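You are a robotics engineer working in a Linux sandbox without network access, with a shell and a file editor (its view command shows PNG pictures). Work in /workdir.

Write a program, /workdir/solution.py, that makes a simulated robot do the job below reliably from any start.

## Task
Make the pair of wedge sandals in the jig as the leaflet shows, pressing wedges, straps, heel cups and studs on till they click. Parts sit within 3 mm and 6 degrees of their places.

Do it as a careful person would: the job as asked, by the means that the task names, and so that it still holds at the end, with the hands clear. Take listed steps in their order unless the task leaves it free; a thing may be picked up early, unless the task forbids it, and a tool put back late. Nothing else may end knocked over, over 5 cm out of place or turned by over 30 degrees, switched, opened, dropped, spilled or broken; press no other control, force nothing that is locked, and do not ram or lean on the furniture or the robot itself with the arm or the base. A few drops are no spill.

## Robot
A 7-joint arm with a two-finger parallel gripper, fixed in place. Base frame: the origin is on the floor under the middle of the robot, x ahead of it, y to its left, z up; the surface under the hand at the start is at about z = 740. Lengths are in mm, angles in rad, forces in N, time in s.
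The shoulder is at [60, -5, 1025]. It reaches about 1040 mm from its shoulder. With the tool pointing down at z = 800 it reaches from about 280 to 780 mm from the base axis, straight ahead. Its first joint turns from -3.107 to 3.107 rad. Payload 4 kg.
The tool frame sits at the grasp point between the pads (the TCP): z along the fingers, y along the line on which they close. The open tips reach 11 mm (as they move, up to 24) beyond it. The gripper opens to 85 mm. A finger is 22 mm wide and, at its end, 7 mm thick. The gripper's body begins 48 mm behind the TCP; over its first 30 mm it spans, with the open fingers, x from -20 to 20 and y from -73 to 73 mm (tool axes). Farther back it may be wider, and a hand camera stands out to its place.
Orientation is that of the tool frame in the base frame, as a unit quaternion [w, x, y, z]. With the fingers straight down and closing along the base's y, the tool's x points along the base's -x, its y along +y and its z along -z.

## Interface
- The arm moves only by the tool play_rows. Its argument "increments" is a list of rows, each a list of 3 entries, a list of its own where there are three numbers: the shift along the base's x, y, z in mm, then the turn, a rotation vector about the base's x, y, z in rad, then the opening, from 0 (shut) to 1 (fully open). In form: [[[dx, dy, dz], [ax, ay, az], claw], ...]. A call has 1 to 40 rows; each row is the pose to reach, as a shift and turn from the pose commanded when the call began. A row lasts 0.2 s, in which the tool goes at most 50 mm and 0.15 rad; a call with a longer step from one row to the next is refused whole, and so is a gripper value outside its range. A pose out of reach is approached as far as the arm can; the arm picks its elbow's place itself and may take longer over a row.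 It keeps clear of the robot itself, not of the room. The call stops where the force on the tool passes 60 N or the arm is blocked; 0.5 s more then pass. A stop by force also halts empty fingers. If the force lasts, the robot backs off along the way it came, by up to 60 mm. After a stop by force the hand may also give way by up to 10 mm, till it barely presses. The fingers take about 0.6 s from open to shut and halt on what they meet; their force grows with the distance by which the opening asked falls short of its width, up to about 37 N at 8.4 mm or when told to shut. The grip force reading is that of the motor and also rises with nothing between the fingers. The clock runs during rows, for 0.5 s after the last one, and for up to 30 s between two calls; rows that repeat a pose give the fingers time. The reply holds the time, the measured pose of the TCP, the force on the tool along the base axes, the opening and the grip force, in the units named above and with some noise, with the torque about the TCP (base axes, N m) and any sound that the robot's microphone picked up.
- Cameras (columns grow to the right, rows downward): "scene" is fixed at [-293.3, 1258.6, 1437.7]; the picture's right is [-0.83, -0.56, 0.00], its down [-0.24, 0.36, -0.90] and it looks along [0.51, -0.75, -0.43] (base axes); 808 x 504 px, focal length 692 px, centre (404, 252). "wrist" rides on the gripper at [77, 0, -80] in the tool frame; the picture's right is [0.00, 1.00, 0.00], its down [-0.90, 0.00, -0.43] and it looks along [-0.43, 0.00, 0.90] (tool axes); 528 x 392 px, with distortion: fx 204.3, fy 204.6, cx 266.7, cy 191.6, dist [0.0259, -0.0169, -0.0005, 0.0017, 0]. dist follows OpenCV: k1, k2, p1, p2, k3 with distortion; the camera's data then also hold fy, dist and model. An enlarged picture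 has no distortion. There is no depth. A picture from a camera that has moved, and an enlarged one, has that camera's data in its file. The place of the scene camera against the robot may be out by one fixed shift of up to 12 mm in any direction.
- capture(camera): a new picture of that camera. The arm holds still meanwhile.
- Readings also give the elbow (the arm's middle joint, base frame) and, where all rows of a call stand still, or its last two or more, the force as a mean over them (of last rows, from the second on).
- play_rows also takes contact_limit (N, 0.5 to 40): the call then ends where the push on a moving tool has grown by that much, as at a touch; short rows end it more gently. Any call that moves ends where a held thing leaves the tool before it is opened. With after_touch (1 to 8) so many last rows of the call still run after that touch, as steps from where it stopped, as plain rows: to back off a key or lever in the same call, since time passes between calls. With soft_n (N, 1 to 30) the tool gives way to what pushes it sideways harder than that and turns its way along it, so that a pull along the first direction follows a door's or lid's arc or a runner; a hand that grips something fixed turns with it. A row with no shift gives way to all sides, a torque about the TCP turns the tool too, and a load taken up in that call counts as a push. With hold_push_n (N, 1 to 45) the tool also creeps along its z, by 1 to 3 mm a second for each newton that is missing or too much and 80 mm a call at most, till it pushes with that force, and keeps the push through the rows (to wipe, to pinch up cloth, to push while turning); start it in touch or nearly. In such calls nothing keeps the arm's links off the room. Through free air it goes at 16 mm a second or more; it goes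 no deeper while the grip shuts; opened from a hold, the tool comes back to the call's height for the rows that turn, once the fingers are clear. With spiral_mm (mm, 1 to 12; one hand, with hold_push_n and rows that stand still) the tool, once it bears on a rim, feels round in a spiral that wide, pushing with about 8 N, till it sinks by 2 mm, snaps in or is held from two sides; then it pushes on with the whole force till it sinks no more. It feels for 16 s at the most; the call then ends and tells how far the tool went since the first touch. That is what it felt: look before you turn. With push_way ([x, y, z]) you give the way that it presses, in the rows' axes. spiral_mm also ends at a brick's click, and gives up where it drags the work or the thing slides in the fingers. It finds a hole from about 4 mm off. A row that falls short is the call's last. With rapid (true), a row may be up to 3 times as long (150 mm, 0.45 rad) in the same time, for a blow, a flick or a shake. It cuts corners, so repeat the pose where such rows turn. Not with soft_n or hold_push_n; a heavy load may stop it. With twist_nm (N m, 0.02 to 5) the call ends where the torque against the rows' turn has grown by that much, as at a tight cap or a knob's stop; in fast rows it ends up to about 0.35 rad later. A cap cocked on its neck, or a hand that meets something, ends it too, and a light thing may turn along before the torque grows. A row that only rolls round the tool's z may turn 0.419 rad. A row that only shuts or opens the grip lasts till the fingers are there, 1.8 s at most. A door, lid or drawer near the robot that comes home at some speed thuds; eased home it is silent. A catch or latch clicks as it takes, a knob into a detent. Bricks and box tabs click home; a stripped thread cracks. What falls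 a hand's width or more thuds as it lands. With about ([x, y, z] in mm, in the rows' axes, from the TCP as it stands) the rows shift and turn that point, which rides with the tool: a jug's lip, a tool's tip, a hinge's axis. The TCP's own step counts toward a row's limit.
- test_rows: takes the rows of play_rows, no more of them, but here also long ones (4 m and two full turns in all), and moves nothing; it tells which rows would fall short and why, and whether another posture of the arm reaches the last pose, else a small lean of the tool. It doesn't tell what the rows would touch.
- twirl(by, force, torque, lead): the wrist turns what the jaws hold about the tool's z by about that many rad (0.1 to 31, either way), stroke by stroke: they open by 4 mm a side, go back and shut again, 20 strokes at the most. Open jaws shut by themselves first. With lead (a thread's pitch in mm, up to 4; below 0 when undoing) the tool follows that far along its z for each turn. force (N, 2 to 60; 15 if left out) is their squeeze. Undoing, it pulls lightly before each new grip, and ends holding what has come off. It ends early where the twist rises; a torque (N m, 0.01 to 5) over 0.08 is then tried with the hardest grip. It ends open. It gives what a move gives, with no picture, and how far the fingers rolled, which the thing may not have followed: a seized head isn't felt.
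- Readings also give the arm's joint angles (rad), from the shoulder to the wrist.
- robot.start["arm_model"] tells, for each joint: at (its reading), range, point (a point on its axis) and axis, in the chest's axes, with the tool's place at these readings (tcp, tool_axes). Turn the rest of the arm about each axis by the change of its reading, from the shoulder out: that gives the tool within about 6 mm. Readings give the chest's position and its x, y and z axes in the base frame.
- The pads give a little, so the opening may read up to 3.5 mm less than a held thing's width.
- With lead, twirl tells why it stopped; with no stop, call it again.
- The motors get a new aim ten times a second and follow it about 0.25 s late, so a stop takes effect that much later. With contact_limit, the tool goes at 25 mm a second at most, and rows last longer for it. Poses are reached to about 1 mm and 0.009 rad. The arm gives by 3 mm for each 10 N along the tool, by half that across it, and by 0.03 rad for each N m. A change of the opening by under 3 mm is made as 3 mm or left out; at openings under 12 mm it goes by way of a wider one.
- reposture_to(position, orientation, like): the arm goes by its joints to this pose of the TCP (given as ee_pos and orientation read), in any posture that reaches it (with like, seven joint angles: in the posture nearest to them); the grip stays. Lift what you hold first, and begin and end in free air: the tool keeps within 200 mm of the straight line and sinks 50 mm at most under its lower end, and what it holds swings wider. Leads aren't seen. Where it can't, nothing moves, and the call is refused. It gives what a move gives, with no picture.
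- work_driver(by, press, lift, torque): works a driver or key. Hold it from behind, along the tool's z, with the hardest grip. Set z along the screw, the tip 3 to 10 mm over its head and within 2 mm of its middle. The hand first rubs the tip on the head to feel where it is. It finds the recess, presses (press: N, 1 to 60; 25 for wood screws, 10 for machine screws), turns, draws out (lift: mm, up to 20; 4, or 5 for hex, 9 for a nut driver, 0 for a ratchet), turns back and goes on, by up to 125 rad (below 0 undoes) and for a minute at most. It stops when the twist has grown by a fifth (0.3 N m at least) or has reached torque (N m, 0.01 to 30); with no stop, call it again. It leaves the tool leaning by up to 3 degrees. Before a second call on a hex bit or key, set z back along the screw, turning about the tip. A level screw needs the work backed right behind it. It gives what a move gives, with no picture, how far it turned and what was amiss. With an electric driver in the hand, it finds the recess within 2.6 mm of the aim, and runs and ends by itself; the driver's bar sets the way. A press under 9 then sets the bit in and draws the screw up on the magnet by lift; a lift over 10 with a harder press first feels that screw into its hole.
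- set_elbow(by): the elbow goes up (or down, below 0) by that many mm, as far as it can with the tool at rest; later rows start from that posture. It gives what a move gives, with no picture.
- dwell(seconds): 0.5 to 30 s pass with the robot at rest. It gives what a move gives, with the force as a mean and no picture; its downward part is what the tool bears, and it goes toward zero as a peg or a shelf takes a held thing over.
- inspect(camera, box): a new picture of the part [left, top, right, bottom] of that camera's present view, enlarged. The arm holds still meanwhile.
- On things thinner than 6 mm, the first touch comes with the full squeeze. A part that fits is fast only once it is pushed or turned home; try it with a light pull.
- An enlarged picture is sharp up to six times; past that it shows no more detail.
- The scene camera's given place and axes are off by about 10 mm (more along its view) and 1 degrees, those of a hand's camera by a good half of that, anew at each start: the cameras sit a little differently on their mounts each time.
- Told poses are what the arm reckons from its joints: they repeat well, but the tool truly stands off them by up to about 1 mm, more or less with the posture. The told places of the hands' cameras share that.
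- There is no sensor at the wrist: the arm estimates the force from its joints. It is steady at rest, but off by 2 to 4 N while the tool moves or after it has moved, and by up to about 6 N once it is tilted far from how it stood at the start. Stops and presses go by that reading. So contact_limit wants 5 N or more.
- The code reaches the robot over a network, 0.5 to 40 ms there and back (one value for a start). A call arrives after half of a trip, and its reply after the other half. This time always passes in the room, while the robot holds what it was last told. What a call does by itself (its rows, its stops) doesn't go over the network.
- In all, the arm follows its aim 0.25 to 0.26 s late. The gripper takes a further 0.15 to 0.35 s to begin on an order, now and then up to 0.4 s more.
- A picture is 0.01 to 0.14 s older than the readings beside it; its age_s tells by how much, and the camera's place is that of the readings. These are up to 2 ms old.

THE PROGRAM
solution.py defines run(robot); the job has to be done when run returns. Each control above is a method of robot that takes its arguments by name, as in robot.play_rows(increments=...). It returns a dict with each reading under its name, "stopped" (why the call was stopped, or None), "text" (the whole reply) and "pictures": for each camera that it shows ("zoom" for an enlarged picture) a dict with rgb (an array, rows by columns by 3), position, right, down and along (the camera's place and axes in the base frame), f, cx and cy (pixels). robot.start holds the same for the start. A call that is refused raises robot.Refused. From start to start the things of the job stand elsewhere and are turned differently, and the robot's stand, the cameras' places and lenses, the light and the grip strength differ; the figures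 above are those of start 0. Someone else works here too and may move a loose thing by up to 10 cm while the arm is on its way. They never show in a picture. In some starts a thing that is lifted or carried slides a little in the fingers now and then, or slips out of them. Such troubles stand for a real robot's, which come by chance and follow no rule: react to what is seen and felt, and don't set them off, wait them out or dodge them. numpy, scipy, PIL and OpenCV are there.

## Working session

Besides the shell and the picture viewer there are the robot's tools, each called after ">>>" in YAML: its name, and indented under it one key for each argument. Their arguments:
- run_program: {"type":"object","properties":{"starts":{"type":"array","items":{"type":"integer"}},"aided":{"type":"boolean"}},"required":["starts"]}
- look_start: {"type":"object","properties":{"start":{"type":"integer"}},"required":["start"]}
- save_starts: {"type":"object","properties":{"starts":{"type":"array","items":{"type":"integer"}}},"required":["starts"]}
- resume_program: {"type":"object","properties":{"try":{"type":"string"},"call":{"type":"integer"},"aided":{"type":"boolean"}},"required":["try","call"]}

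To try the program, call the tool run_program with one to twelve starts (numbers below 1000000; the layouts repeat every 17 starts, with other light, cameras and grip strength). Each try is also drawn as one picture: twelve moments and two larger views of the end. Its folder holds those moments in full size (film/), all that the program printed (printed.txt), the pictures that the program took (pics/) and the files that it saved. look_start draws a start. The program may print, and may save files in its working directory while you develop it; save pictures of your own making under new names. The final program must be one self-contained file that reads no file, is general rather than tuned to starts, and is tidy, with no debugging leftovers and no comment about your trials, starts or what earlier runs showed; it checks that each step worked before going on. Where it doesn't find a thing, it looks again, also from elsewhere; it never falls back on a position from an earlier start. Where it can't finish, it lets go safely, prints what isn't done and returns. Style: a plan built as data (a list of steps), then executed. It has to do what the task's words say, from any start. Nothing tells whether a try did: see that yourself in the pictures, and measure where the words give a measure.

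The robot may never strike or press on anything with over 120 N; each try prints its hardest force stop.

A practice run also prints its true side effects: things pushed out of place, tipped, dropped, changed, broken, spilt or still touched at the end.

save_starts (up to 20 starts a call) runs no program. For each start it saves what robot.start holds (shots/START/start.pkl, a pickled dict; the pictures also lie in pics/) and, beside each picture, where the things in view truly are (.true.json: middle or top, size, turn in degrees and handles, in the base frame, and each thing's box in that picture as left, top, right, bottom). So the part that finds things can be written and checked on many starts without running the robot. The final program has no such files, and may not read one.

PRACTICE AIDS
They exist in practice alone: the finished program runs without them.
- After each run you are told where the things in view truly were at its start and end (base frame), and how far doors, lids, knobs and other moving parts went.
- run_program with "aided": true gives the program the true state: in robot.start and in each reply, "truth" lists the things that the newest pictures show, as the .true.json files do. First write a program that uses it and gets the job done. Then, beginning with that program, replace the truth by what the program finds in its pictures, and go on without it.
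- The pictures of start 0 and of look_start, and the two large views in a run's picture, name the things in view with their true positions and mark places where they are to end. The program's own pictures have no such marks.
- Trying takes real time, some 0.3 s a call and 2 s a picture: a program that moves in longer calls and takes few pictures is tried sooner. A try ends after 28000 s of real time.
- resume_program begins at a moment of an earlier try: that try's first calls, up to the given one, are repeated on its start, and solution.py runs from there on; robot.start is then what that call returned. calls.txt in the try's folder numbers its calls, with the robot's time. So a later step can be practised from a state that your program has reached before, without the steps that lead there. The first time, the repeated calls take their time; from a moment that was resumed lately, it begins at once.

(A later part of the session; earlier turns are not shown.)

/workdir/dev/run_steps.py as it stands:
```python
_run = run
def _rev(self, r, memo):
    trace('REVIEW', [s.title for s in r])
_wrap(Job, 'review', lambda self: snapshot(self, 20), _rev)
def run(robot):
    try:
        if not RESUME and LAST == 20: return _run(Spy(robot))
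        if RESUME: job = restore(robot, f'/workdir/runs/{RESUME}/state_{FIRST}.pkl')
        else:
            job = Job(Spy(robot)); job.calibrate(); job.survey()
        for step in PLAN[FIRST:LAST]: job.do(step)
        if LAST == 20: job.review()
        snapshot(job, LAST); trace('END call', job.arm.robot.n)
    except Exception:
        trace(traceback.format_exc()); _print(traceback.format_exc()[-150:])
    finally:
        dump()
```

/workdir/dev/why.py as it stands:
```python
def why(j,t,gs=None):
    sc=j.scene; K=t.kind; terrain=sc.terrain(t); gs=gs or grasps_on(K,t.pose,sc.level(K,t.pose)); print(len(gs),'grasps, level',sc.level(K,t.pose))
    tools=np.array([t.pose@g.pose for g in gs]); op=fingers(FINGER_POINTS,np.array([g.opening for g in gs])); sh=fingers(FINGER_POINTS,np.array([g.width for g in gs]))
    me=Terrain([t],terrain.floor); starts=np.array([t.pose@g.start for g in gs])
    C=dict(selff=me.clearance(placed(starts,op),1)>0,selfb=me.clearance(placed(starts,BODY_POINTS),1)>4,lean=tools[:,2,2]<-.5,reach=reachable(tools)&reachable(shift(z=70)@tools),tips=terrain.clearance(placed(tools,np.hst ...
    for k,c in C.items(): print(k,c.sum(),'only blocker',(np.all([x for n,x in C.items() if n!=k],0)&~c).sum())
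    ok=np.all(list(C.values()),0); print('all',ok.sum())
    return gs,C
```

```bash
cd /workdir && cat src/h_job.py
```

```text
# ----------------------------------------------------------------------------------- job

CALIBRATION_VIEWS = (0.5, np.pi / 2, 1.7), (0.45, np.pi, 0.2), (0.15, 0, -0.2), (0.5, -np.pi / 2, -1.7)
SURVEY = [(x, 0) for x in range(520, -521, -260)] + [(x, 290) for x in range(-520, 521, 260)]
SEARCHES = (400, 0.9, 0.0), (280, -0.9, 0.0), (330, 2.2, 1.0)
FOLLOW_UPS = (330, None), (450, 1.5), (270, -1.5), (450, -1.5)
REVIEWS = (0, 0), (np.pi / 2, 1.6), (-np.pi / 2, -1.6), (np.pi, 0), (0.8, -1.6), (-0.8, 1.6)
ATTEMPTS = 8
SLIDES = [shift(z=z) @ turn(y=y) @ turn(z=swivel)
          for z in (0, 6) for y in np.linspace(-0.52, 0.52, 9) for swivel in (-0.14, 0, 0.14)]
TILTS = [shift(z=z) @ turn(x, y) for z in (3, 9, 16) for x in (-0.15, 0, 0.15) for y in (-0.15, 0, 0.15)]


def search_grid(distance):
    """Places round the jig whose views from this distance cover the table."""
    return [(x, y) for x in np.linspace(-560, 560, int(2200 / distance))
            for y in np.linspace(-20, 330, int(1000 / distance))]


def jig_in(view, near, reach):
    """The jig as a camera sees it whose own pose may still be well off."""
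    kind, evidence = KINDS["jig"], (2 * view.likeness("wood") - 1) * view.open
    jig = view.search(kind, view.guesses(kind, evidence, [*near, TABLE], reach), FREE)
    return jig if jig and jig.support > SURE else None


def calibrated(sightings, mount):
    """The camera's mount and the jig's pose that agree best with all sightings of the jig."""
    def errors(x):
        jig, parts = sightings[0][1].pose @ nudge(x[6:]), [x[:6] / np.repeat([20, 0.05], 3)]
        parts.append(jig[:2, 2] / 0.0005)
        for tool, seen in sightings:
            pose = tool @ mount @ nudge(x[:6]) @ inverse(tool @ mount) @ seen.pose
            error = np.r_[pose[:3, 3] - jig[:3, 3], rotation_vector(pose @ inverse(jig))]
            spread = np.linalg.inv(seen.information) + np.diag(np.repeat([0.35, 0.0015], 3) ** 2)
            parts.append(np.linalg.solve(np.linalg.cholesky(spread), error))
        return np.concatenate(parts)

    best = least_squares(errors, np.zeros(12), x_scale=np.tile(np.repeat([1, 0.003], 3), 2))
    return mount @ nudge(best.x[:6]), sightings[0][1].pose @ nudge(best.x[6:]), abs(best.fun).max()


class Job:
    def __init__(self, robot):
        self.arm, self.scene, self.jig, self.grasp = Arm(robot), Scene(), None, None
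        self.spurned, self.random = [], np.random.default_rng(0)

    def find_jig(self):
        """Looks from where the arm is, then all round, till the jig is seen."""
        arm = self.arm
        for bearing in (None, 0.0, 0.7, -0.7, 1.4, -1.4):
            if bearing is not None:
                arm.unwind(arm.viewpoint(apply(turn(z=bearing), [450, 0, TABLE]), 440))
            jig = jig_in(arm.view(), arm.tool[:2, 3], 450)
            if jig:
                return jig
        raise Trouble("the jig is not to be seen")

    def calibrate(self):
        """Finds the jig's pose and the camera's true place on the hand from several views."""
        arm, jig, sightings = self.arm, self.find_jig(), []
        for n, (lean, lean_to, spin) in enumerate(CALIBRATION_VIEWS[::-1 if arm.joints[6] > 0 else 1]):
            poses = [arm.viewpoint(jig.centre, 330, lean * part, lean_to, spin) for part in (1, 0.7, 0.4, 0)]
            pose = first_reachable(poses)
            if n:
                arm.visit(pose, self.scene.terrain())
            else:
                arm.unwind(pose)
            seen = jig_in(arm.view(apply(jig.pose, 1.1 * jig.kind.corners)), jig.centre[:2], 70)
            if seen:
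                sightings.append((arm.tool, seen))
        if len(sightings) < 3:
            raise Trouble("the camera could not be calibrated")
        arm.mount, pose, _ = calibrated(sightings, arm.mount)
        self.jig = Thing(jig.kind, pose)
        self.scene.fixed, self.scene.floor = [self.jig], pose[2, 3] - JIG_THICKNESS

    def look_at(self, target, distance=400, spin=None, lean_to=0.0, lost=None):
        """Takes in what lies round a point of the table, from as steeply above as the arm can.

        Gives the parts of the sort `lost` that have turned up.
        """
        arm, terrain, target = self.arm, self.scene.terrain(), np.r_[target[:2], self.scene.floor]
        if spin is None:
            spin = wrap(heading(self.jig.pose) + np.pi / 2 - azimuth(target))
        for lean in (0.1, -0.1, 0.2, -0.2, 0.3, -0.3, 0.4, -0.4, 0.5, 0.6, 0.7, 0.8):
            pose = arm.viewpoint(target, distance, lean, lean_to, spin)
            if reachable(pose) and terrain.clearance(apply(pose, BODY_POINTS), 22) > 20:
                arm.visit(pose, terrain)
                field = level(rectangle(-0.6, 0.34, -0.6, 0.6), 1) * distance
                return self.scene.update(arm.view(apply(arm.tool @ shift(*arm.mount[:3, 3]), field)), lost)
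        return []

    def survey(self):
        arm, target = self.arm, apply(self.jig.pose, [100, 400, 0])
        ahead = wrap(heading(self.jig.pose) + np.pi / 2 - azimuth(target))
        poses = [arm.viewpoint(target, distance, 0.7, ahead, ahead) for distance in (620, 590, 560, 530)]
        arm.visit(first_reachable(poses), self.scene.terrain())
        self.scene.furnish(arm.view(), self.jig.pose)
        for x, y in SURVEY:
            self.look_at(apply(self.jig.pose, [x, y, 0]))

    def glance(self, thing):
        """Takes a close look at a thing and what lies round it, from where the hand is."""
        around = thing.centre + level(circle(thing.kind.radius + 35, 12), 0)
        self.scene.update(self.arm.view(np.vstack([around, around + 20 * UP])), suspect=thing)

    def face(self, thing, side):
        """Brings the camera close to a thing, with a free sight from as near to this side as may be."""
        arm, terrain = self.arm, self.scene.terrain()
        poses = np.array([arm.viewpoint(thing.centre, distance + thing.kind.radius, lean, lean_to, spin)
                          for distance in (160, 240) for lean in (0.1, 0.35, 0.6) for lean_to in YAWS
                          for spin in np.linspace(-2, 2, 5)])
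        hand = placed(poses, hand_points(arm.opening))
        eyes = (poses @ arm.mount)[:, :3, 3]
        rays = np.linspace(thing.centre, eyes, 30, axis=1)[:, 3:]
        price = (10 * ~reachable(poses) + 20 * (terrain.clearance(hand, 22) < 15)
                 + (self.scene.terrain(thing).clearance(rays, 4) < 0)
                 + np.linalg.norm(unit(eyes - thing.centre) - side, axis=1)
                 + [0.1 * apart(arm.tool, pose) + pose[2, 3] / 1000 for pose in poses])
        arm.visit(poses[np.argmin(price)], terrain)

    def examine(self, thing):
        """Looks closely at a thing from a new side. Tells whether it is there; if not, it is forgotten."""
        scene, sight = self.scene, (self.arm.tool @ self.arm.mount)[:3, 3] - thing.centre
        bearing = np.arctan2(sight[1], sight[0]) + self.random.uniform(1.5, 4.8)
        self.face(thing, apply(turn(z=bearing), [0.5, 0, 0.87]))
        self.glance(thing)
        near = scene.find(thing.kind, near=thing)
        scene.loose = [t for t in scene.loose if t not in near or t.credible]
        return any(t.credible for t in near)

    def tell_top(self, thing):
        """Finds out by its stitches which way up a heel cup stands. Tells whether it is one that stands."""
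        if thing.kind is not KINDS["heel cup"] or abs(thing.pose[2, 2]) < 0.9 or not thing.credible:
            return False
        self.face(thing, unit(0.7 * UP - thing.pose[:3, 1]))
        view = self.arm.view(thing.kind.outline(thing.pose, 8))
        seen = self.scene.check(view, thing.kind, thing.pose, 3, thing)
        if view.stitching(seen.pose @ CUP_OVERTURNED) > view.stitching(seen.pose) + 0.05:
            thing.pose = thing.pose @ CUP_OVERTURNED
        return True

    def seek(self, kind, *view):
        """Looks for a lost part. Tells whether it has turned up and a close look bears that out."""
        return any(self.examine(thing) for thing in self.look_at(*view, lost=kind))

    def follow_up(self):
        """Looks round the places from which things have gone, till they turn up."""
        for thing in list(self.scene.gone):
            for distance, spin in FOLLOW_UPS:
                if not self.scene.lacks(thing.kind) or self.seek(thing.kind, thing.centre, distance, spin):
                    break
        self.scene.gone = []

    def search(self, kind):
        """Looks all over the table for a sort of part, from nearer and from other sides each time."""
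        for distance, spin, lean_to in SEARCHES:
            places = [apply(self.jig.pose, [x, y, 0]) for x, y in search_grid(distance)]
            while places:
                places.sort(key=lambda place: -np.linalg.norm(place - self.arm.tool[:3, 3]))
                if self.seek(kind, places.pop(), distance, spin, lean_to):
                    return
        raise Missing(f"no {kind.name} is to be found")

    def base_of(self, step):
        return next(t for t in self.scene.fixed if t.kind is step.base)

    def seat_of(self, step):
        return self.base_of(step).pose @ step.seat

    def route(self, step):
        """A part that others sit on goes the way round in which their seats are given."""
        scene, kind = self.scene, step.kind
        turns = 1 if any(other.base is kind for other in PLAN) else None
        seats = [self.seat_of(step) @ symmetry for symmetry in kind.symmetries[:turns]]
        spots = scene.spots(kind, scene.terrain())
        return Route(kind, seats, spots, scene.terrain(*filter(scene.on_jig, scene.find(kind))))

    def approach(self, route):
        """Goes over the part that is best to take, till a look from there bears the plan out."""
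        arm, scene, looked = self.arm, self.scene, []
        for _ in range(10):
            self.follow_up()
            if not scene.find(route.kind):
                self.search(route.kind)
            moves = {t: route.from_pose(t.pose, scene.level(t.kind, t.pose), scene.terrain(t), arm.tool,
                                        self.spurned) for t in scene.find(route.kind)}
            thing = min(moves, key=lambda t: moves[t].price - (4 + 40 * scene.on_jig(t)) * t.support)
            grasp = moves[thing].grasp
            if not grasp or (thing in looked and not thing.credible):
                if not self.examine(thing):
                    scene.gone.append(thing)
                continue
            hover = shift(z=40 + thing.kind.radius / 2) @ thing.pose @ grasp.pose
            arm.opening = grasp.opening
            if thing in looked and close(hover, arm.tool, 15, 0.3):
                return thing, moves[thing]
            arm.travel(hover, scene.terrain())
            if looked.count(thing) > 1:
                return thing, moves[thing]
            self.glance(thing)
            near = [t for t in scene.find(route.kind) if np.linalg.norm(t.centre - thing.centre) < 15]
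            looked += near + [t for t in near if self.tell_top(t)]
        raise Trouble(f"the {route.kind.name} can't be taken")

    def reach_for(self, thing, grasp):
        """Brings the open fingers round a part; where they have to go very low, they feel for the table."""
        arm, kind, goal = self.arm, thing.kind, thing.pose @ grasp.pose
        floor = self.scene.level(kind, thing.pose)
        shut, opened = [apply(goal, fingers(FINGER_POINTS, width))[:, 2].min() - floor
                        for width in (grasp.width, grasp.opening)]
        height = min(kind.outline(thing.pose, 0)[:, 2].max() - floor - opened + 14, 50)
        arm.line(shift(z=height) @ thing.pose @ grasp.start, 20)
        seen = self.scene.check(arm.view(kind.outline(thing.pose, 8)), kind, thing.pose, 3, thing)
        if seen.seen > 0.3 and (seen.support < LIKELY / 2 or np.linalg.norm(seen.centre - thing.centre) > 4):
            self.spurned.append(goal)
            raise Trouble("the part has moved")
        if grasp.run_up:
            arm.line(thing.pose @ grasp.start, 8)
        touched = arm.lower(shift(z=-opened - 4) @ goal, 7) if shut < 2.5 else arm.lower(goal, 1)
        if touched and arm.tool[2, 3] - goal[2, 3] > max(4.5 - opened, 2):
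            self.spurned.append(goal)
            raise Trouble("the fingers met something")
        if shut < 2.5:
            arm.line(shift(z=(arm.tool[2, 3] - goal[2, 3] + opened) * touched) @ goal)

    def pick(self, thing, move):
        """Takes a part: hard where it is to be seated, more gently where it is soft or only turned over."""
        arm, kind, self.grasp, width = self.arm, thing.kind, move.grasp, move.grasp.width
        self.reach_for(thing, move.grasp)
        way_out = self.scene.way_out(thing)
        squeezed = kind.give * width if kind.give else width if move.seats else 6
        arm.take(thing, width - squeezed if width > 25 else 0)
        self.scene.loose.remove(thing)
        if not arm.holding or not -5 - kind.give * width < arm.width - width < 5:
            arm.held_width = np.inf
            self.spurned.append(thing.pose @ move.grasp.pose)
            raise Trouble("the grip missed")
        if way_out.any():
            arm.line(shift(*way_out + 3 * UP) @ arm.aim, 5)
        arm.line(shift(z=25) @ arm.aim, 10)

    def check_load(self, points=()):
        """Measures how the part sits in the fingers. Gives the picture, which also holds the points."""
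        arm, kind = self.arm, self.arm.load.kind
        pose = arm.tool @ arm.load.pose
        view = arm.view(np.vstack([kind.outline(pose, 8), *points]))
        share = 1 - kind.give if arm.width < 20 else min((arm.width - 0.6) / self.grasp.width, 1)
        shape = kind.squeezed(inverse(arm.load.pose), share if kind.give and share < 0.975 else 1)
        pads = arm.tool @ shift(z=fingertip(arm.width) - 6)
        held = view.follow(shape, pose, [pads @ slide @ inverse(pads) @ pose for slide in SLIDES])
        if held.support < LIKELY or not arm.holding:
            raise Trouble(f"the {kind.name} is not seen in the hand")
        arm.load = Thing(kind, inverse(arm.tool) @ held.pose, held.support)
        return view

    def carry(self, step, route):
        """Takes the part over its seat, or over a resting place if the grip does not do for that."""
        arm, checked = self.arm, False
        for _ in range(5):
            if not arm.holding:
                raise Trouble("the part slipped out")
            move = route.from_hand(self.grasp, arm.load, arm.tool)
            hover = shift(z=step.entry * move.seats + 18) @ move.goal @ move.grasp.pose
            if checked and close(hover, arm.tool, 15, 0.3):
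                return move
            arm.travel(hover, self.scene.terrain())
            checked = self.check_load()
        raise Trouble("the part does not keep its place in the hand")

    def release(self):
        arm = self.arm
        thing, arm.load = Thing(arm.load.kind, arm.tool @ arm.load.pose), None
        arm.grip(self.grasp.opening)
        if self.grasp.run_up:
            arm.line(arm.aim @ shift(z=-self.grasp.run_up), 8)
        top = apply(thing.pose, thing.kind.corners)[:, 2].max()
        arm.line(shift(z=max(top - arm.tool[2, 3], 0) + 45) @ arm.aim, 15)
        return thing

    def rest(self, move):
        """Sets the part down on the table."""
        arm, goal = self.arm, move.goal @ move.grasp.pose
        arm.line(shift(z=12) @ goal, 20)
        arm.lower(shift(z=-4) @ goal, 7)
        thing = self.release()
        thing.pose = thing.kind.resting(thing.pose, self.scene.floor)
        self.scene.loose.append(thing)

    def correction(self, view, step, part):
        """How the seat lies in this picture, as against where it was thought to be."""
        base = self.base_of(step)
        screens = self.scene.screens(view, base.kind, base.pose, base) + [part.triangles]
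        seen = view.fit(base.kind, base.pose, LEVEL, 2.5, screens)
        return seen.pose @ inverse(base.pose) if seen.support > LIKELY else np.eye(4)

    def aim(self, step, move):
        """Lines the part up just over its seat. Tells the tool's pose that would have it seated.

        Tells nothing if the part has shifted so far in the fingers that the move has to be planned anew.
        """
        arm, seat = self.arm, move.goal
        goal = planned = seat @ move.grasp.pose
        for _ in range(4):
            arm.line(shift(z=step.entry + 6) @ goal, 10)
            view = self.check_load([step.kind.outline(shift(z=-10) @ seat, 0.3 * step.kind.radius)])
            held = Thing(step.kind, arm.tool @ arm.load.pose)
            before, goal = goal, self.correction(view, step, held) @ seat @ inverse(arm.load.pose)
            if not close(planned, goal, 6, 0.1):
                return None
            if close(before, goal, 1.5, 0.03):
                break
        arm.line(shift(z=step.entry + 3) @ goal, 1.5)
        return goal

    def insert(self, step, move):
        """Lets the part down into its seat, feeling its way where it catches. Tells whether it let go."""
        arm, home = self.arm, self.aim(step, move)
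        if home is None:
            return False
        arm.sounds.clear()
        arm.lower(shift(z=-3) @ home, step.entry + 6)
        flush, sank = home[2, 3] + (2.5 if step.clicks else 0.8), np.inf
        while sank > 1.5 and arm.tool[2, 3] > flush and arm.holding and not arm.clicked:
            sank = arm.push(10)
        if arm.tool[2, 3] > home[2, 3] + 3.5 and arm.holding and not arm.clicked:
            arm.push(10, spiral_mm=2)
        is_in = arm.tool[2, 3] < home[2, 3] + 3.5
        if is_in and step.clicks and arm.holding and not arm.clicked:
            arm.push(np.clip(0.55 * arm.squeeze, 8, 20))
        if arm.force[2] > 6:
            arm.push(3)
        if is_in or arm.clicked or not arm.holding:
            self.release()
            return True
        arm.line(shift(z=step.entry + 10) @ arm.aim, 5)
        return False

    def press(self, step, seat):
        """Pushes a part home with the fingertips, harder and harder till it clicks."""
        arm, press = self.arm, step.kind.press
        tips = DOWN @ shift(z=-fingertip(press.opening))
        goals = [seat @ symmetry @ shift(*press.point) @ turn(z=quarter) @ tips
                 for symmetry in step.kind.symmetries for quarter in (np.pi / 2, -np.pi / 2)]
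        goal = min(goals, key=lambda goal: difference(goal, arm.tool)[1] + 9 * ~reachable(goal))
        arm.opening = press.opening
        arm.travel(shift(z=40) @ goal, self.scene.terrain())
        arm.lower(shift(z=-3) @ goal, 8)
        for force in (24, 28, 32, 36, 40, 45) if step.clicks else (10,):
            if not arm.clicked:
                arm.push(force)
        arm.push(3)
        arm.opening = 70
        arm.line(shift(z=50) @ arm.aim, 15)

    def observe(self, step, seat):
        """The part as it lies at its seat."""
        kind = step.kind
        view = self.arm.view(kind.outline(seat, 16))
        centre = shift(*apply(seat, kind.centre))
        askew = [centre @ tilt @ inverse(centre) @ seat for tilt in TILTS]
        screens = self.scene.screens(view, kind, seat)
        part = view.follow(kind, seat, askew, screens)
        return part if view.filling(part, screens) > FILLED / 2 else Thing(kind, seat, 0.0)

    def settle(self, step, seat):
        """Makes sure that the part is home: by its click if it has one, and by its looks.

        One that has snapped and popped by turns counts as home once the hardest press brings no sound.
        """
        arm, scene, quiet = self.arm, self.scene, False
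        for tries in range(4):
            part = self.observe(step, seat)
            off = step.kind.offset(seat, part.pose) if part.support > LIKELY else np.inf
            fast = arm.clicked or (quiet and arm.sounds["snap"] and off < 2.5)
            if fast if step.clicks else off < 2.5:
                error = inverse(seat) @ part.pose if off < 2.5 else np.eye(4)
                scene.fixed.append(Thing(step.kind, seat @ shift(*error[:2, 3]) @ turn(z=heading(error))))
                return
            if off == np.inf and tries < 3:
                arm.visit(arm.viewpoint(part.centre, 200, 0.3, 0, 1.2 * tries - 1.2), scene.terrain())
            elif off < 6 and tries < 3:
                heard = arm.sounds.copy()
                scene.loose.append(part)
                self.press(step, seat)
                scene.loose.remove(part)
                quiet = arm.sounds == heard
        (scene.loose if part.support > LIKELY else scene.gone).append(part)
        raise Trouble("the part is not home")

    def fetch_and_seat(self, step):
        route = self.route(step)
        for _ in range(7):
            if not self.arm.load:
                self.pick(*self.approach(route))
            move = self.carry(step, route)
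            if not move.seats:
                self.rest(move)
            elif self.insert(step, move):
                return self.settle(step, move.goal)
        raise Trouble("the part does not go in")

    def set_down(self):
        """Puts what is in the hand on a free place of the table, as nearly at rest as the arm can."""
        arm, scene, load = self.arm, self.scene, self.arm.load
        terrain = scene.terrain()
        rest = frame(load.kind.resting(arm.tool @ load.pose, scene.floor)[:3, :3])
        goals = [load.kind.standing(turn(z=yaw) @ rest, spot) @ inverse(load.pose)
                 for spot in scene.spots(load.kind, terrain) for yaw in YAWS]
        goal = min(goals, key=lambda goal: apart(arm.tool, goal) + 9 * ~reachable(goal), default=arm.aim)
        arm.travel(shift(z=35) @ goal, terrain)
        arm.lower(shift(z=-10) @ goal, 15)
        scene.gone.append(self.release())

    def withdraw(self):
        """Gets the hand empty and clear of the work."""
        arm, scene = self.arm, self.scene
        if arm.load and not arm.holding:
            scene.gone.append(Thing(arm.load.kind, arm.tool @ arm.load.pose))
            arm.load = None
            arm.grip(self.grasp.opening)
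        try:
            arm.line(shift(z=max(scene.floor + 170 - arm.tool[2, 3], 10)) @ arm.aim, 15)
        except FellShort:
            arm.unwind(arm.viewpoint(self.jig.centre, 400))
        if arm.holding:
            self.set_down()
        arm.opening = 70

    def recover(self, step, hopeful):
        """Withdraws and looks at where things went wrong.

        If hopeful, it first sees whether the part has come to lie in its seat, and tells so.
        """
        arm, scene, seat = self.arm, self.scene, self.seat_of(step)
        place, centre = arm.tool[:3, 3].copy(), apply(seat, step.kind.centre)
        self.withdraw()
        if hopeful and np.linalg.norm((place - centre)[:2]) < step.kind.radius + 40:
            poses = [arm.viewpoint(centre, 130 + step.kind.radius, lean) for lean in (0, 0.2, -0.2)]
            arm.visit(first_reachable(poses), scene.terrain())
            part = self.observe(step, seat)
            if part.support > LIKELY and step.kind.offset(seat, part.pose) < 6:
                scene.loose = [t for t in scene.loose if t.kind is not step.kind or not overlap(t, part)]
                scene.gone = [t for t in scene.gone if t.kind is not step.kind]
                return True
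        if not scene.gone:
            self.look_at(place + 40 * unit(place * [1, 1, 0]), 330)
        self.follow_up()
        return False

    def do(self, step):
        """Takes one step of the plan; after any trouble it takes it up anew.

        A part that is found lying in its seat gets one more press; if that fails, it is taken out again.
        """
        self.arm.sounds.clear()
        pressed = False
        for attempt in range(ATTEMPTS):
            try:
                pressed = attempt > 0 and self.recover(step, not pressed)
                return self.settle(step, self.seat_of(step)) if pressed else self.fetch_and_seat(step)
            except Missing:
                raise
            except Trouble as trouble:
                print(f"{step.title}: {trouble}")
        raise Trouble(f"the {step.title} would not go on")

    def review(self):
        """Looks at the finished pair from several sides. Tells the steps whose parts are not in place."""
        arm, scene = self.arm, self.scene
        amiss = {step.title: thing for step, thing in zip(PLAN, scene.fixed[-len(PLAN):])}
        for lean_to, spin in REVIEWS:
            pose = arm.viewpoint(self.jig.centre + 45 * UP, 270, 0.45, lean_to, spin)
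            if amiss and reachable(pose):
                arm.visit(pose, scene.terrain())
                view = arm.view(np.vstack([apply(t.pose, t.kind.corners) for t in amiss.values()]))
                for title, thing in list(amiss.items()):
                    screens = scene.screens(view, thing.kind, thing.pose, thing)
                    seen = view.fit(thing.kind, thing.pose, LEVEL, 2.5, screens)
                    enough = POOR if view.filling(seen, screens) > FILLED else LIKELY
                    if seen.support > enough and thing.kind.offset(thing.pose, seen.pose) < 3:
                        del amiss[title]
        return [step for step in PLAN if step.title in amiss]


def run(robot):
    job, undone = Job(robot), list(PLAN)
    try:
        job.calibrate()
        job.survey()
        while undone:
            job.do(undone[0])
            undone.pop(0)
        undone = job.review()
    except (Trouble, robot.Refused) as trouble:
        print(f"Stopped: {trouble}")
        with suppress(Trouble, robot.Refused):
            job.withdraw()
    print("Not done: " + ", ".join(step.title for step in undone) if undone else "Both sandals are made.")
```

```bash
cd /workdir && cat src/g_planner.py; sed -n 1,130p src/e_scene.py
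```

```text
# ------------------------------------------------------------------------------- planner

LEANS = np.radians([0, 13, -13, 26, -26, 38, -38, 45, -45, 52, -52])
MOST_LEAN = np.radians(60)
YAWS = np.arange(12) * np.pi / 6
SWIVELS = np.linspace(-0.3, 0.3, 21)
PAD, TIP_GAP, SIDE_GAP, DROP, HOP = 11.0, 0.6, 5.0, 8.0, 6.0


class Grasp(NamedTuple):
    """The tool's pose in a thing's frame, with the thing's width between the pads.

    gap: the room between each open finger and the thing.
    run_up: how far the fingers come and go along their own length, instead of straight down and up.
    """
    pose: np.ndarray
    width: float
    price: float
    to_seat: bool
    gap: float = SIDE_GAP
    run_up: float = 0.0

    @property
    def opening(self):
        return np.clip(self.width + 2 * self.gap, 13, WIDEST)

    @property
    def start(self):
        return self.pose @ shift(z=-self.run_up)


def grasps_on(kind, pose, floor):
    """All ways to take a thing that lies at this pose, with the fingertips off the floor."""
    found, points = [], apply(pose, kind.points[::1 + len(kind.points) // 15000])
    for pinch in kind.pinches:
        point, y = apply(pose, pinch.point), pose[:3, :3] @ unit(pinch.axis)
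        if abs(y[2]) > 0.5:
            continue
        near = points[abs((points - point) @ y) < pinch.reach] - point
        across = near[np.linalg.norm(np.cross(near, y), axis=1) < 4] @ y
        room = point[2] - floor - TIP_GAP - abs(y[2]) * (np.ptp(across) / 2 + SIDE_GAP + 7)
        for lean in LEANS:
            z = apply(turn(*y * lean), unit(y * y[2] - UP))
            x = np.cross(y, z) * (-1 if np.cross(y, z)[2] > 0 else 1)
            side = np.clip((room + pinch.depth * z[2]) / max(-x[2], 1e-6), min(pinch.depth, PAD), PAD)
            share = min(1, room / -(pinch.depth * z[2] + side * x[2]))
            if share < 0.25:
                continue
            tips = share * (pinch.depth * z + side * x) - PAD * x if lean else share * pinch.depth * z
            held = near[(abs((near - tips) @ x) < PAD) & ((near - tips) @ z < 0)] - tips
            if len(held) < 10 or np.ptp(held @ y) > WIDEST - 5:
                continue
            ways = np.outer(np.cos(SWIVELS), y) + np.outer(np.sin(SWIVELS), x)
            narrowest = ways[np.argmin(np.ptp(held @ ways.T, axis=0) + 6 * abs(SWIVELS))]
            closing = narrowest if np.ptp(across) < 8 else y
            held = held @ closing
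            position = point + tips + closing * (held.min() + held.max()) / 2 - z * fingertip(np.ptp(held))
            found += [Grasp(inverse(pose) @ frame(np.c_[np.cross(way, z), way, z], position), np.ptp(held),
                            pinch.price + 6 * (1 - share), pinch.to_seat) for way in (closing, -closing)]
    return found


def awkward(kind, pose, grasps):
    """Variants of the grasps for a thing that lies aslant or hemmed in."""
    def slides_on(grasp):
        itself = Terrain([Thing(kind, DOWN @ inverse(grasp.pose))], -1000.0)
        return itself.clearance(apply(DOWN, hand_points(grasp.opening)), 1) > 0

    def off_centre(grasp, by):
        tool = pose @ grasp.pose
        return grasp._replace(pose=inverse(pose) @ shift(*by * unit(np.cross(tool[:3, 1], UP))) @ tool)

    narrow = [grasp._replace(gap=2.5, price=grasp.price + 4) for grasp in grasps if grasp.width > 8]
    steep = [grasp._replace(price=grasp.price + 4) for grasp in narrow if (pose @ grasp.pose)[2, 2] < -0.95]
    sliding = [grasp._replace(run_up=35.0, price=grasp.price + 4) for grasp in grasps if slides_on(grasp)]
    return narrow + sliding + [off_centre(grasp, by) for grasp in steep for by in (-8, -4, 4, 8)]


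def prices(kind, grasps, poses, terrain):
    """The price of each grasp on a thing at each of the poses, which are all tilted alike."""
    held = np.array([grasp.pose for grasp in grasps])
    tools = np.array(poses)[:, None] @ held
    opened = fingers(FINGER_POINTS, np.array([grasp.opening for grasp in grasps]))
    shut = fingers(FINGER_POINTS, np.array([grasp.width for grasp in grasps]))
    itself = Terrain([Thing(kind, poses[0])], terrain.floor)
    starts = poses[0] @ [grasp.start for grasp in grasps]
    fine = (tools[..., 2, 2] < -np.cos(MOST_LEAN)) & reachable(tools) & reachable(shift(z=70) @ tools)
    fine &= itself.clearance(placed(starts, opened), 1) > 0
    fine &= itself.clearance(placed(starts, BODY_POINTS), 1) > 4
    result = np.full(fine.shape, np.inf)
    for row, tool, chosen in zip(result, tools, fine):
        if chosen.any():
            tool = tool[chosen]
            tips, body = placed(tool, np.hstack([opened[chosen], shut[chosen]])), placed(tool, BODY_POINTS)
            q, lean = posture(tool), np.arccos(-tool[:, 2, 2].clip(-1, 1))
            crowding = (3 * (terrain.clearance(tips, 4) < 0) + (terrain.clearance(tips, 8) < 0)
                        + (terrain.clearance(body, 22) < 15))
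            strain = 0.1 * abs(q[:, 6]) + 2 * (q[:, 5] < 0.3) + 2 * (q[:, 5] > 1.75) + 2 * (q[:, 3] < 0.45)
            clear = (terrain.clearance(tips, 1) > 0) & (terrain.clearance(body, 8) > 5)
            row[chosen] = np.where(clear, crowding + strain + 2 * lean ** 2, np.inf)
    return result


class Move(NamedTuple):
    """One carry of a part: to its seat, or to a resting place for a new grip. price: of the whole way."""
    price: float
    grasp: Grasp = None
    goal: np.ndarray = None
    seats: bool = False


NO_MOVE = Move(np.inf)


class Route:
    """The cheapest ways to get a sort of part to one of some like seats, by way of free spots."""

    def __init__(self, kind, seats, spots, terrain):
        self.kind, self.seats, self.spots, self.terrain, self.known = kind, seats, spots, terrain, {}
        self.rests = [self.around(align(down, -UP) @ symmetry) for down in kind.downs if spots
                      for symmetry in (kind.symmetries if abs(down[2]) < 0.5 else [np.eye(4)])]
        self.rest_grasps = [grasps_on(kind, poses[0], terrain.floor) for poses in self.rests]

    def around(self, rotation):
        """The part tilted like this, on each spot and facing each way."""
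        return [self.kind.standing(turn(z=yaw) @ rotation, spot) for spot in self.spots for yaw in YAWS]

    def placing(self, grasps, poses, gap):
        return prices(self.kind, grasps, shift(z=gap) @ poses, self.terrain)

    def taking(self, grasps, poses, terrain):
        """Those grasps that can take the part from any of the poses, and their prices at each."""
        if not grasps:
            return [], None
        price = prices(self.kind, grasps, poses, terrain) + [grasp.price for grasp in grasps]
        useful = np.isfinite(price).any(0)
        return [grasp for grasp, use in zip(grasps, useful) if use], price[:, useful]

    def onward(self, grasps, hops, slack=0.0):
        """The price from each grasp on: for each of the seats, then for each resting pose."""
        lean = np.arccos([np.clip(-grasp.pose[2, 2], -1, 1) for grasp in grasps])
        allowed = [grasp.to_seat for grasp in grasps] & (lean < self.kind.seat_lean + 0.1 * (slack > 0))
        seating = self.placing(grasps, self.seats, min(slack, 2)) + 12 * lean ** 2
        resting = [self.placing(grasps, poses, slack) + HOP + self.remaining(n, hops - 1)[:, None]
                   for n, poses in enumerate(self.rests) if hops]
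        return np.vstack([np.where(allowed, seating, np.inf)] + resting)

    def remaining(self, n, hops):
        """The price of the way on from each resting pose of one sort."""
        if (n, hops) not in self.known:
            grasps, price = self.taking(self.rest_grasps[n], self.rests[n], self.terrain)
            self.known[n, hops] = ((price + self.onward(grasps, hops).min(0)).min(1) if grasps
                                   else np.full(len(self.rests[n]), np.inf))
        return self.known[n, hops]

    def choice(self, grasps, goals, total, origin):
        """The best move by a table of prices; a goal far from the part's present pose costs more."""
        total = total + [[apart(origin, goal)] for goal in goals[:len(total)]]
        row, n = np.unravel_index(np.argmin(total), total.shape)
        return Move(total[row, n], grasps[n], goals[row], any(goals[row] is seat for seat in self.seats))

    def cheapest(self, grasps, price, origin, slack):
        best, goals = NO_MOVE, sum(self.rests, self.seats)
        for hops in range(3):
            if best.price - price.min() > hops * HOP:
                move = self.choice(grasps, goals, price + self.onward(grasps, hops, slack), origin)
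                best = move if move.price < best.price else best
        return best

    def tumble(self, grasps, price, origin):
        """A move that leaves the part as near to a proper rest as a grip allows, to tip over into it."""
        proper = np.vstack([apply(symmetry, self.kind.downs) for symmetry in self.kind.symmetries])
        for down in sorted([*proper, *directions(300)], key=lambda down: -max(proper @ down)):
            goals = self.around(align(down, -UP))
            total = price + 10 * HOP + self.placing(grasps, goals, DROP) if goals else np.inf
            if np.isfinite(total).any():
                return self.choice(grasps, goals, total, origin)
        return NO_MOVE

    def from_pose(self, pose, floor, terrain, tool, spurned=()):
        """The first move for a part that lies somewhere; if need be, one that ends with a small drop.

        spurned: poses of the tool at which a grip has failed.
        """
        def bias(goal):
            return apart(tool, goal) + 4 * sum(close(goal, failed, 6, 0.2) for failed in spurned)

        def offers():
            own = grasps_on(self.kind, pose, floor)
            yield 0, own
            yield 0, sum(self.rest_grasps, own)
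            more = sum(self.rest_grasps, own) + awkward(self.kind, pose, own)
            yield 0, more
            yield DROP, more

        for slack, offered in offers():
            grasps, price = self.taking(offered, [pose], terrain)
            if grasps:
                price = price + [2 * slack + bias(pose @ grasp.pose) for grasp in grasps]
                move = self.cheapest(grasps, price, pose, slack)
                if move.grasp:
                    return move
        return self.tumble(grasps, price, pose) if grasps else NO_MOVE

    def from_hand(self, planned, load, tool):
        """The next move for a part in the hand; the grasp as planned stands in for one that is near it."""
        held, pose = planned._replace(pose=inverse(load.pose)), tool @ load.pose
        tries = [(planned, 0.0), (held, 2.0)][::1 if close(held.pose, planned.pose, 3, 0.12) else -1]
        for grasp, slack in tries + [(held, DROP + 2)]:
            move = self.cheapest([grasp], np.zeros(1), pose, slack)
            if move.grasp:
                return move._replace(grasp=held)
        move = self.tumble([held], np.zeros(1), pose)
        if not move.grasp:
            raise Trouble("there is nowhere to put the part")
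        return move


def apart(a, b):
    """A price for the way between two poses, that keeps a plan from wavering."""
    distance, angle = difference(a, b)
    return min(distance / 150, 1) + min(2 * angle, 1) + distance / 1000 + 0.1 * angle

# --------------------------------------------------------------------------------- scene

TABLE = 740.0
TABLE_SIDE, TABLE_FRONT = 630.0, 150.0  # the table may end this far from the jig's middle


class Terrain:
    """The height of everything on the table, widened by several margins."""

    MARGINS = 1, 4, 8, 22

    def __init__(self, things, floor, jig=np.eye(4)):
        points = np.vstack([[[0, 0, floor]]] + [apply(t.pose, t.kind.points) for t in things])
        self.floor, self.jig, self.origin = floor, jig, points[:, :2].min(0) - 30
        cells = np.round(points[:, :2] - self.origin).astype(int)
        heights = np.full(cells.max(0) + 30, floor, np.float32)
        np.maximum.at(heights, tuple(cells.T), points[:, 2].astype(np.float32))
        self.heights = {}
        for margin, by in zip(self.MARGINS, np.diff(self.MARGINS, prepend=0)):
            square = np.ones((2 * by + 1,) * 2, np.uint8)
            heights = self.heights[margin] = grown(heights, by) if 1 < by < 5 else cv2.dilate(heights, square)

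    def clearance(self, points, margin):
        """How far the points are above the terrain, at the least, along their last but one axis."""
        heights = self.heights[margin]
        cells = np.clip((points[..., :2] - self.origin + 0.5).astype(int), 0, np.array(heights.shape) - 1)
        return (points[..., 2] - heights[cells[..., 0], cells[..., 1]]).min(-1)

    def inland(self, points):
        """How far each point is from the table's edge."""
        x, y, _ = apply(inverse(self.jig), points).T
        return np.minimum(TABLE_SIDE - abs(x), TABLE_FRONT + y)

    def hazard(self, swept):
        """A price for carrying a part along: a fall is worse from high up, near the edge or onto things."""
        centres, height = swept.mean(1), swept[..., 2].min(1) - self.floor
        over_things = self.clearance(swept, 22) < height - 25
        risk = 0.2 + 0.3 * over_things + 3 * np.exp(-self.inland(centres) / (0.6 * height + 20))
        return np.linalg.norm(np.diff(centres, axis=0), axis=1) @ risk[1:]

    def lift(self, swept, least):
        """By how much to raise each step of a motion so that it passes well clear: up once, then down.

        least: how high it stays over the bare table.
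        """
        lift = np.maximum(15 - self.clearance(swept, 22), self.floor + least - swept[..., 2].min(1)).clip(0)
        lift = ndimage.maximum_filter1d(lift, 5)
        return np.minimum(np.maximum.accumulate(lift), np.maximum.accumulate(lift[::-1])[::-1])


@cache
def relief(kind):
    return Terrain([Thing(kind, np.eye(4))], -1000.0)


def depth_in(thing, points):
    """How far each point lies under the top of a solid thing."""
    return -relief(thing.kind).clearance(apply(inverse(thing.pose), points)[..., None, :], 1)


class Scene:
    """What is known to be on the table: loose things, and the jig with what sits in it.

    gone: the things that are no longer where they were seen. upset: the sorts that may have tipped over.
    """

    def __init__(self):
        self.loose, self.fixed, self.gone, self.upset, self.floor = [], [], [], set(), TABLE

    def terrain(self, *without):
        things = [t for t in self.loose + self.fixed if t not in without]
        return Terrain(things, self.floor, *[jig.pose for jig in self.fixed[:1]])

    def level(self, kind, pose):
        """The height of what most of a part lies on: the table, a board or a sole."""
        points = apply(pose, kind.points[::1 + len(kind.points) // 200])
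        below = [t for t in self.loose + self.fixed if t.kind.solid and t.kind not in (kind, *FURNITURE)]
        heights = [points[:, 2] + depth_in(t, points) for t in below if kind.pinches]
        return float(np.median(np.max([np.full(len(points), self.floor)] + heights, 0)))

    def on_jig(self, thing):
        return abs(apply(inverse(self.fixed[0].pose), thing.centre)[:2]).max() < 135

    def find(self, kind, near=None):
        return [t for t in self.loose if t.kind is kind
                and (near is None or np.linalg.norm(t.centre - near.centre) < kind.radius + 15)]

    def spent(self, kind):
        """Whether all parts of a sort are seated, so that none can lie loose."""
        return 0 < NEEDED[kind] <= sum(t.kind is kind for t in self.fixed)

    def lacks(self, kind):
        """Whether fewer parts of a sort are known for sure than the pair takes."""
        return sum(t.kind is kind and t.support >= SURE for t in self.loose + self.fixed) < NEEDED[kind]

    def spots(self, kind, terrain):
        """Free places beside the jig to rest a part: the roomiest on either side."""
        ample, found = kind.radius + 120, []
        ring = np.vstack([level(circle(r, 40), terrain.floor + 0.5) for r in np.arange(0, ample, 15)])
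        for side in (-1, 1):
            grid = [(side * x, y, 0) for x in range(210, 520, 20) for y in range(-60, 81, 20)]
            places = apply(terrain.jig, grid)
            places[:, 2] = terrain.floor
            blocked = terrain.clearance((places * [1, 1, 0])[:, None, None] + ring[:, None], 8) < 0
            room = np.where(blocked, np.linalg.norm(ring[:, :2], axis=1), ample).min(1)
            room = np.minimum(room, 0.7 * terrain.inland(places)) - kind.radius
            best = np.argmax(room - 0.25 * abs(np.linalg.norm((places - SHOULDER)[:, :2], axis=1) - 560))
            found += [places[best]] if room[best] > 0 else []
        return found

    def way_out(self, thing):
        """The least level shift that gets a part out from under the straps of the sandals."""
        arches = Terrain([t for t in self.fixed if t.kind.pinches and not t.kind.solid], self.floor - 50)
        shifts = level(np.vstack([[0, 0]] + [circle(radius, 16) for radius in range(6, 49, 6)]), 0)
        points = apply(thing.pose, thinned(thing.kind.points, 2)) + shifts[:, None] + 4 * UP
        hooked, blocked = arches.clearance(points, 1) < 0, (-self.terrain(thing).clearance(points, 1)).clip(0)
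        return shifts[np.argmin(np.linalg.norm(shifts, axis=1) + 100 * hooked + 3 * blocked) * hooked[0]]

    def screens(self, view, kind, pose, without=None):
        """The triangles of the things that may stand before something at this pose."""
        eye, centre = view.pose[:3, 3], apply(pose, kind.centre)
        sight = unit(centre - eye)
        return [t.triangles for t in self.loose + self.fixed if t is not without
                and np.linalg.norm(np.cross(t.centre - eye, sight)) < t.kind.radius + kind.radius]

    def grounded(self, view, kind, pose):
        """The pose of rest that the camera sees in the same direction as this one."""
        centre, rest = apply(pose, kind.centre), kind.resting(pose, self.level(kind, pose))
        sight, rise = centre - view.pose[:3, 3], apply(rest, kind.centre)[2] - centre[2]
```

```bash
cd /workdir && mkdir -p bak/src_046_edits && cp src/*.py bak/src_046_edits/ && cat dev/lib.py && cat dev/t52.py && cat build.sh steps.sh && ls runs/046_start62 | head -40 && grep -n "heel" runs/046_start62/trace.txt | head -40
```

```text
import glob,sys,pickle,json,time
for _f in sorted(glob.glob('/workdir/src/*.py')): exec(compile(open(_f).read(),_f,'exec'))
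sys.path.insert(0,'/workdir'); from mont import mont
np.set_printoptions(precision=2,suppress=True,linewidth=170)
def draw(view,rgb,things,scale=1.0,label=True):
    im=cv2.resize(np.ascontiguousarray(rgb[...,::-1]),None,fx=scale,fy=scale,interpolation=cv2.INTER_CUBIC)
    for t in things:
        if not view.inside(view.pixels(apply(t.pose,t.kind.corners))).any(): continue
        P=view.edges(t.kind,t.pose,[])[0]
        for u in view.pixels(apply(t.pose,P)): cv2.circle(im,tuple(((u+.5)*scale*8-4).astype(int)),5,(0,255,0),-1,cv2.LINE_AA,3)
        u=view.pixels(t.centre)*scale
        if label and abs(u).max()<3000: cv2.putText(im,''.join(w[:3] for w in t.kind.name.split())+f' {t.support:.2f}',(int(u[0])-30,int(u[1])),0,0.4,(0,255,255),1,cv2.LINE_AA)
    return im
def describe(t):
    return f"{t.kind.name:16s} c={t.centre.round(1)} yaw={np.degrees(heading(t.pose)):.1f} tilt={np.degrees(np.arccos(np.clip(t.pose[2,2],-1,1))):.1f} sup={t.support:.2f} seen={t.seen:.2f}"
def state(path):
    d=pickle.load(open(glob.glob(path)[0],'rb')); s=Scene(); s.floor=d['floor']
    s.loose=[Thing(KINDS[n],*r) for n,*r in d['loose']]; s.fixed=[Thing(KINDS[n],p) for n,p in d['fixed']]
    j=Job.__new__(Job); j.scene=s; j.jig=s.fixed[0]; return j
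def topmap(terrain, marks=(), path='/workdir/tmp/a.png', scale=1.0):
    h=terrain.heights[1]; im=cv2.applyColorMap((np.sqrt(((h-terrain.floor)/120).clip(0,1))*255).astype(np.uint8),cv2.COLORMAP_JET)
    for m in marks:
        c=(np.array(m[:2])-terrain.origin).astype(int); cv2.circle(im,(int(c[1]),int(c[0])),6,(255,255,255),2)
    im=np.ascontiguousarray(im[::-1,::-1]); im=cv2.resize(im,None,fx=scale,fy=scale)
    if path: cv2.imwrite(path,im)
    return im
def logview(run,i):
    e=pickle.load(open(glob.glob(f'/workdir/runs/{run}*/log.pkl')[0],'rb'))[i]
    return View(e['pic'],e['tool']@e['mount'],e['fingers'].astype(float),e['blue']),e
exec(open('/workdir/dev/lib.py').read()); exec(open('/workdir/dev/why.py').read())
j=state('runs/046_start57/state_19.pkl'); sc=j.scene; K=KINDS['stud']; e=pickle.load(open('runs/046_start57/log.pkl','rb'))[199]
t=[Thing(K,p,s) for n,p,s in e['fits'] if n=='stud'][0]; sc.loose=[x for x in sc.loose if x.kind is not K]+[t]; print(describe(t),apply(inverse(j.jig.pose),t.centre)); r=j.route(PLAN[19]); gs,C=why(j,t)
why(j,t,awkward(K,t.pose,gs))
t0=time.time(); m=r.from_pose(t.pose,sc.level(K,t.pose),sc.terrain(t),DOWN); print(time.time()-t0,m.price,m.seats,m.grasp and (m.grasp.width,inverse(j.jig.pose)@t.pose@m.grasp.pose,m.goal))
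terr=sc.terrain(t)
for g in gs[::2]:
    T=t.pose@g.pose; print((inverse(j.jig.pose)@T)[:3,1:3].T.ravel(), terr.clearance(apply(T,fingers(FINGER_POINTS,g.width+5)),1).round(1), terr.clearance(apply(T,BODY_POINTS),8).round(1))
#!/bin/bash
# build.sh [extra files]: concatenates src/*.py and the extras into solution.py
cd /workdir; for f in src/*.py "$@"; do cat $f; echo; done | python3 -c "
import sys,re
print(re.sub(r'\n{4,}','\n\n\n',sys.stdin.read()).rstrip())" > solution.py; python3 -m py_compile solution.py && wc -l solution.py; rm -rf __pycache__
#!/bin/bash
# steps.sh FIRST LAST [RUN_DIR]: debug build that does PLAN[FIRST:LAST], resumed from RUN_DIR's state
cd /workdir; echo "FIRST, LAST, RESUME = $1, $2, '$3'" > tmp/cfg.py; ./build.sh dev/debug.py $X tmp/cfg.py dev/run_steps.py
[ -n "$3" ] && python3 -c "import pickle;print('call',pickle.load(open('runs/$3/state_$1.pkl','rb'))['n'])"
true
calls.txt
film
film.png
log.pkl
pics
printed.txt
solution.py
state_0.pkl
state_1.pkl
state_10.pkl
state_11.pkl
state_12.pkl
state_2.pkl
state_3.pkl
state_4.pkl
state_5.pkl
state_6.pkl
state_7.pkl
state_8.pkl
state_9.pkl
trace.txt
27:      + heel cup         c=[626.4  37.2 761.4] yaw=-105.2 tilt=0.0 sup=0.89 seen=0.72
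52:      + heel cup         c=[ 745.1 -141.4  761.3] yaw=-55.2 tilt=0.0 sup=0.85 seen=1.00
723:STEP 12 left heel cup call=524 t=1004 cpu=237
726:      + heel cup         c=[626.1  37.1 761.4] yaw=-102.1 tilt=0.0 sup=0.82 seen=1.00
727:      - heel cup         c=[626.5  37.  760.7] yaw=-102.2 tilt=0.2 sup=0.79 seen=1.00
731:  PICK heel cup         c=[626.1  37.1 761.4] yaw=-102.1 tilt=0.0 sup=0.82 seen=1.00 w=55.6 lean=0 goal=[636.73  34.83 778.21]
738:!! left heel cup: INJECTED: the held thing left the tool
746:      HUNT heel cup 17s ['heel cup         c=[382.4 110.2 821.9] yaw=-133.5 tilt=88.3 sup=0.89 seen=0.96']
747:      + heel cup         c=[382.4 110.2 821.9] yaw=-133.5 tilt=88.3 sup=0.89 seen=0.96
752:  PICK heel cup         c=[383.9 110.1 822.2] yaw=-133.5 tilt=88.2 sup=0.83 seen=1.00 w=9.5 lean=45 goal=[353.52 109.82 839.38]
775:  PICK heel cup         c=[475.3 379.6 760.7] yaw=-116.1 tilt=0.1 sup=0.83 seen=1.00 w=55.6 lean=0 goal=[485.05 374.79 777.56]
806:!! left heel cup: the part is not home
813:      HUNT heel cup 23s ['heel cup         c=[410.3 109.8 822.3] yaw=-143.9 tilt=82.6 sup=0.72 seen=0.83']
814:      + heel cup         c=[410.3 109.8 822.3] yaw=-143.9 tilt=82.6 sup=0.72 seen=0.83
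817:      - heel cup         c=[410.3 109.8 822.3] yaw=-143.9 tilt=82.6 sup=0.00 seen=0.83
820:      + heel cup         c=[393.2 203.1 771.9] yaw=-130.3 tilt=2.0 sup=0.55 seen=1.00
825:      HUNT heel cup 35s []
828:      HUNT heel cup 28s []
834:  PICK heel cup         c=[ 746.  -141.1  760.9] yaw=-55.3 tilt=0.2 sup=0.88 seen=1.00 w=55.6 lean=13 goal=[ 752.8  -136.46  777.45]
857:  PICK heel cup         c=[ 477.2 -380.2  760.7] yaw=-60.2 tilt=0.2 sup=0.85 seen=1.00 w=55.6 lean=0 goal=[ 486.68 -374.8   777.55]
889:!! left heel cup: the part is not home
896:      HUNT heel cup 32s ['heel cup         c=[416.  111.9 826.7] yaw=70.1 tilt=94.6 sup=0.70 seen=0.75']
897:      + heel cup         c=[416.  111.9 826.7] yaw=70.1 tilt=94.6 sup=0.70 seen=0.75
900:      - heel cup         c=[416.  111.9 826.7] yaw=70.1 tilt=94.6 sup=0.23 seen=0.75
904:      + heel cup         c=[455.2 177.4 761.1] yaw=148.5 tilt=97.2 sup=0.52 seen=1.00
905:      + heel cup         c=[475.3 165.1 769.4] yaw=-26.0 tilt=90.0 sup=0.62 seen=0.60
909:      - heel cup         c=[455.2 177.4 761.1] yaw=148.5 tilt=97.2 sup=0.15 seen=1.00
910:      - heel cup         c=[475.3 165.1 769.4] yaw=-26.0 tilt=90.0 sup=0.17 seen=0.60
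916:      HUNT heel cup 35s []
919:      HUNT heel cup 28s []
922:      HUNT heel cup 30s []
927:      HUNT heel cup 7s []
930:      HUNT heel cup 0s []
933:      HUNT heel cup 0s []
936:      HUNT heel cup 0s []
939:      HUNT heel cup 0s []
942:      HUNT heel cup 0s []
945:      + heel cup         c=[394.  194.  766.8] yaw=-134.6 tilt=2.5 sup=0.52 seen=0.96
948:      - heel cup         c=[394.  194.  766.8] yaw=-134.6 tilt=2.5 sup=0.09 seen=0.96
951:      HUNT heel cup 0s []
```

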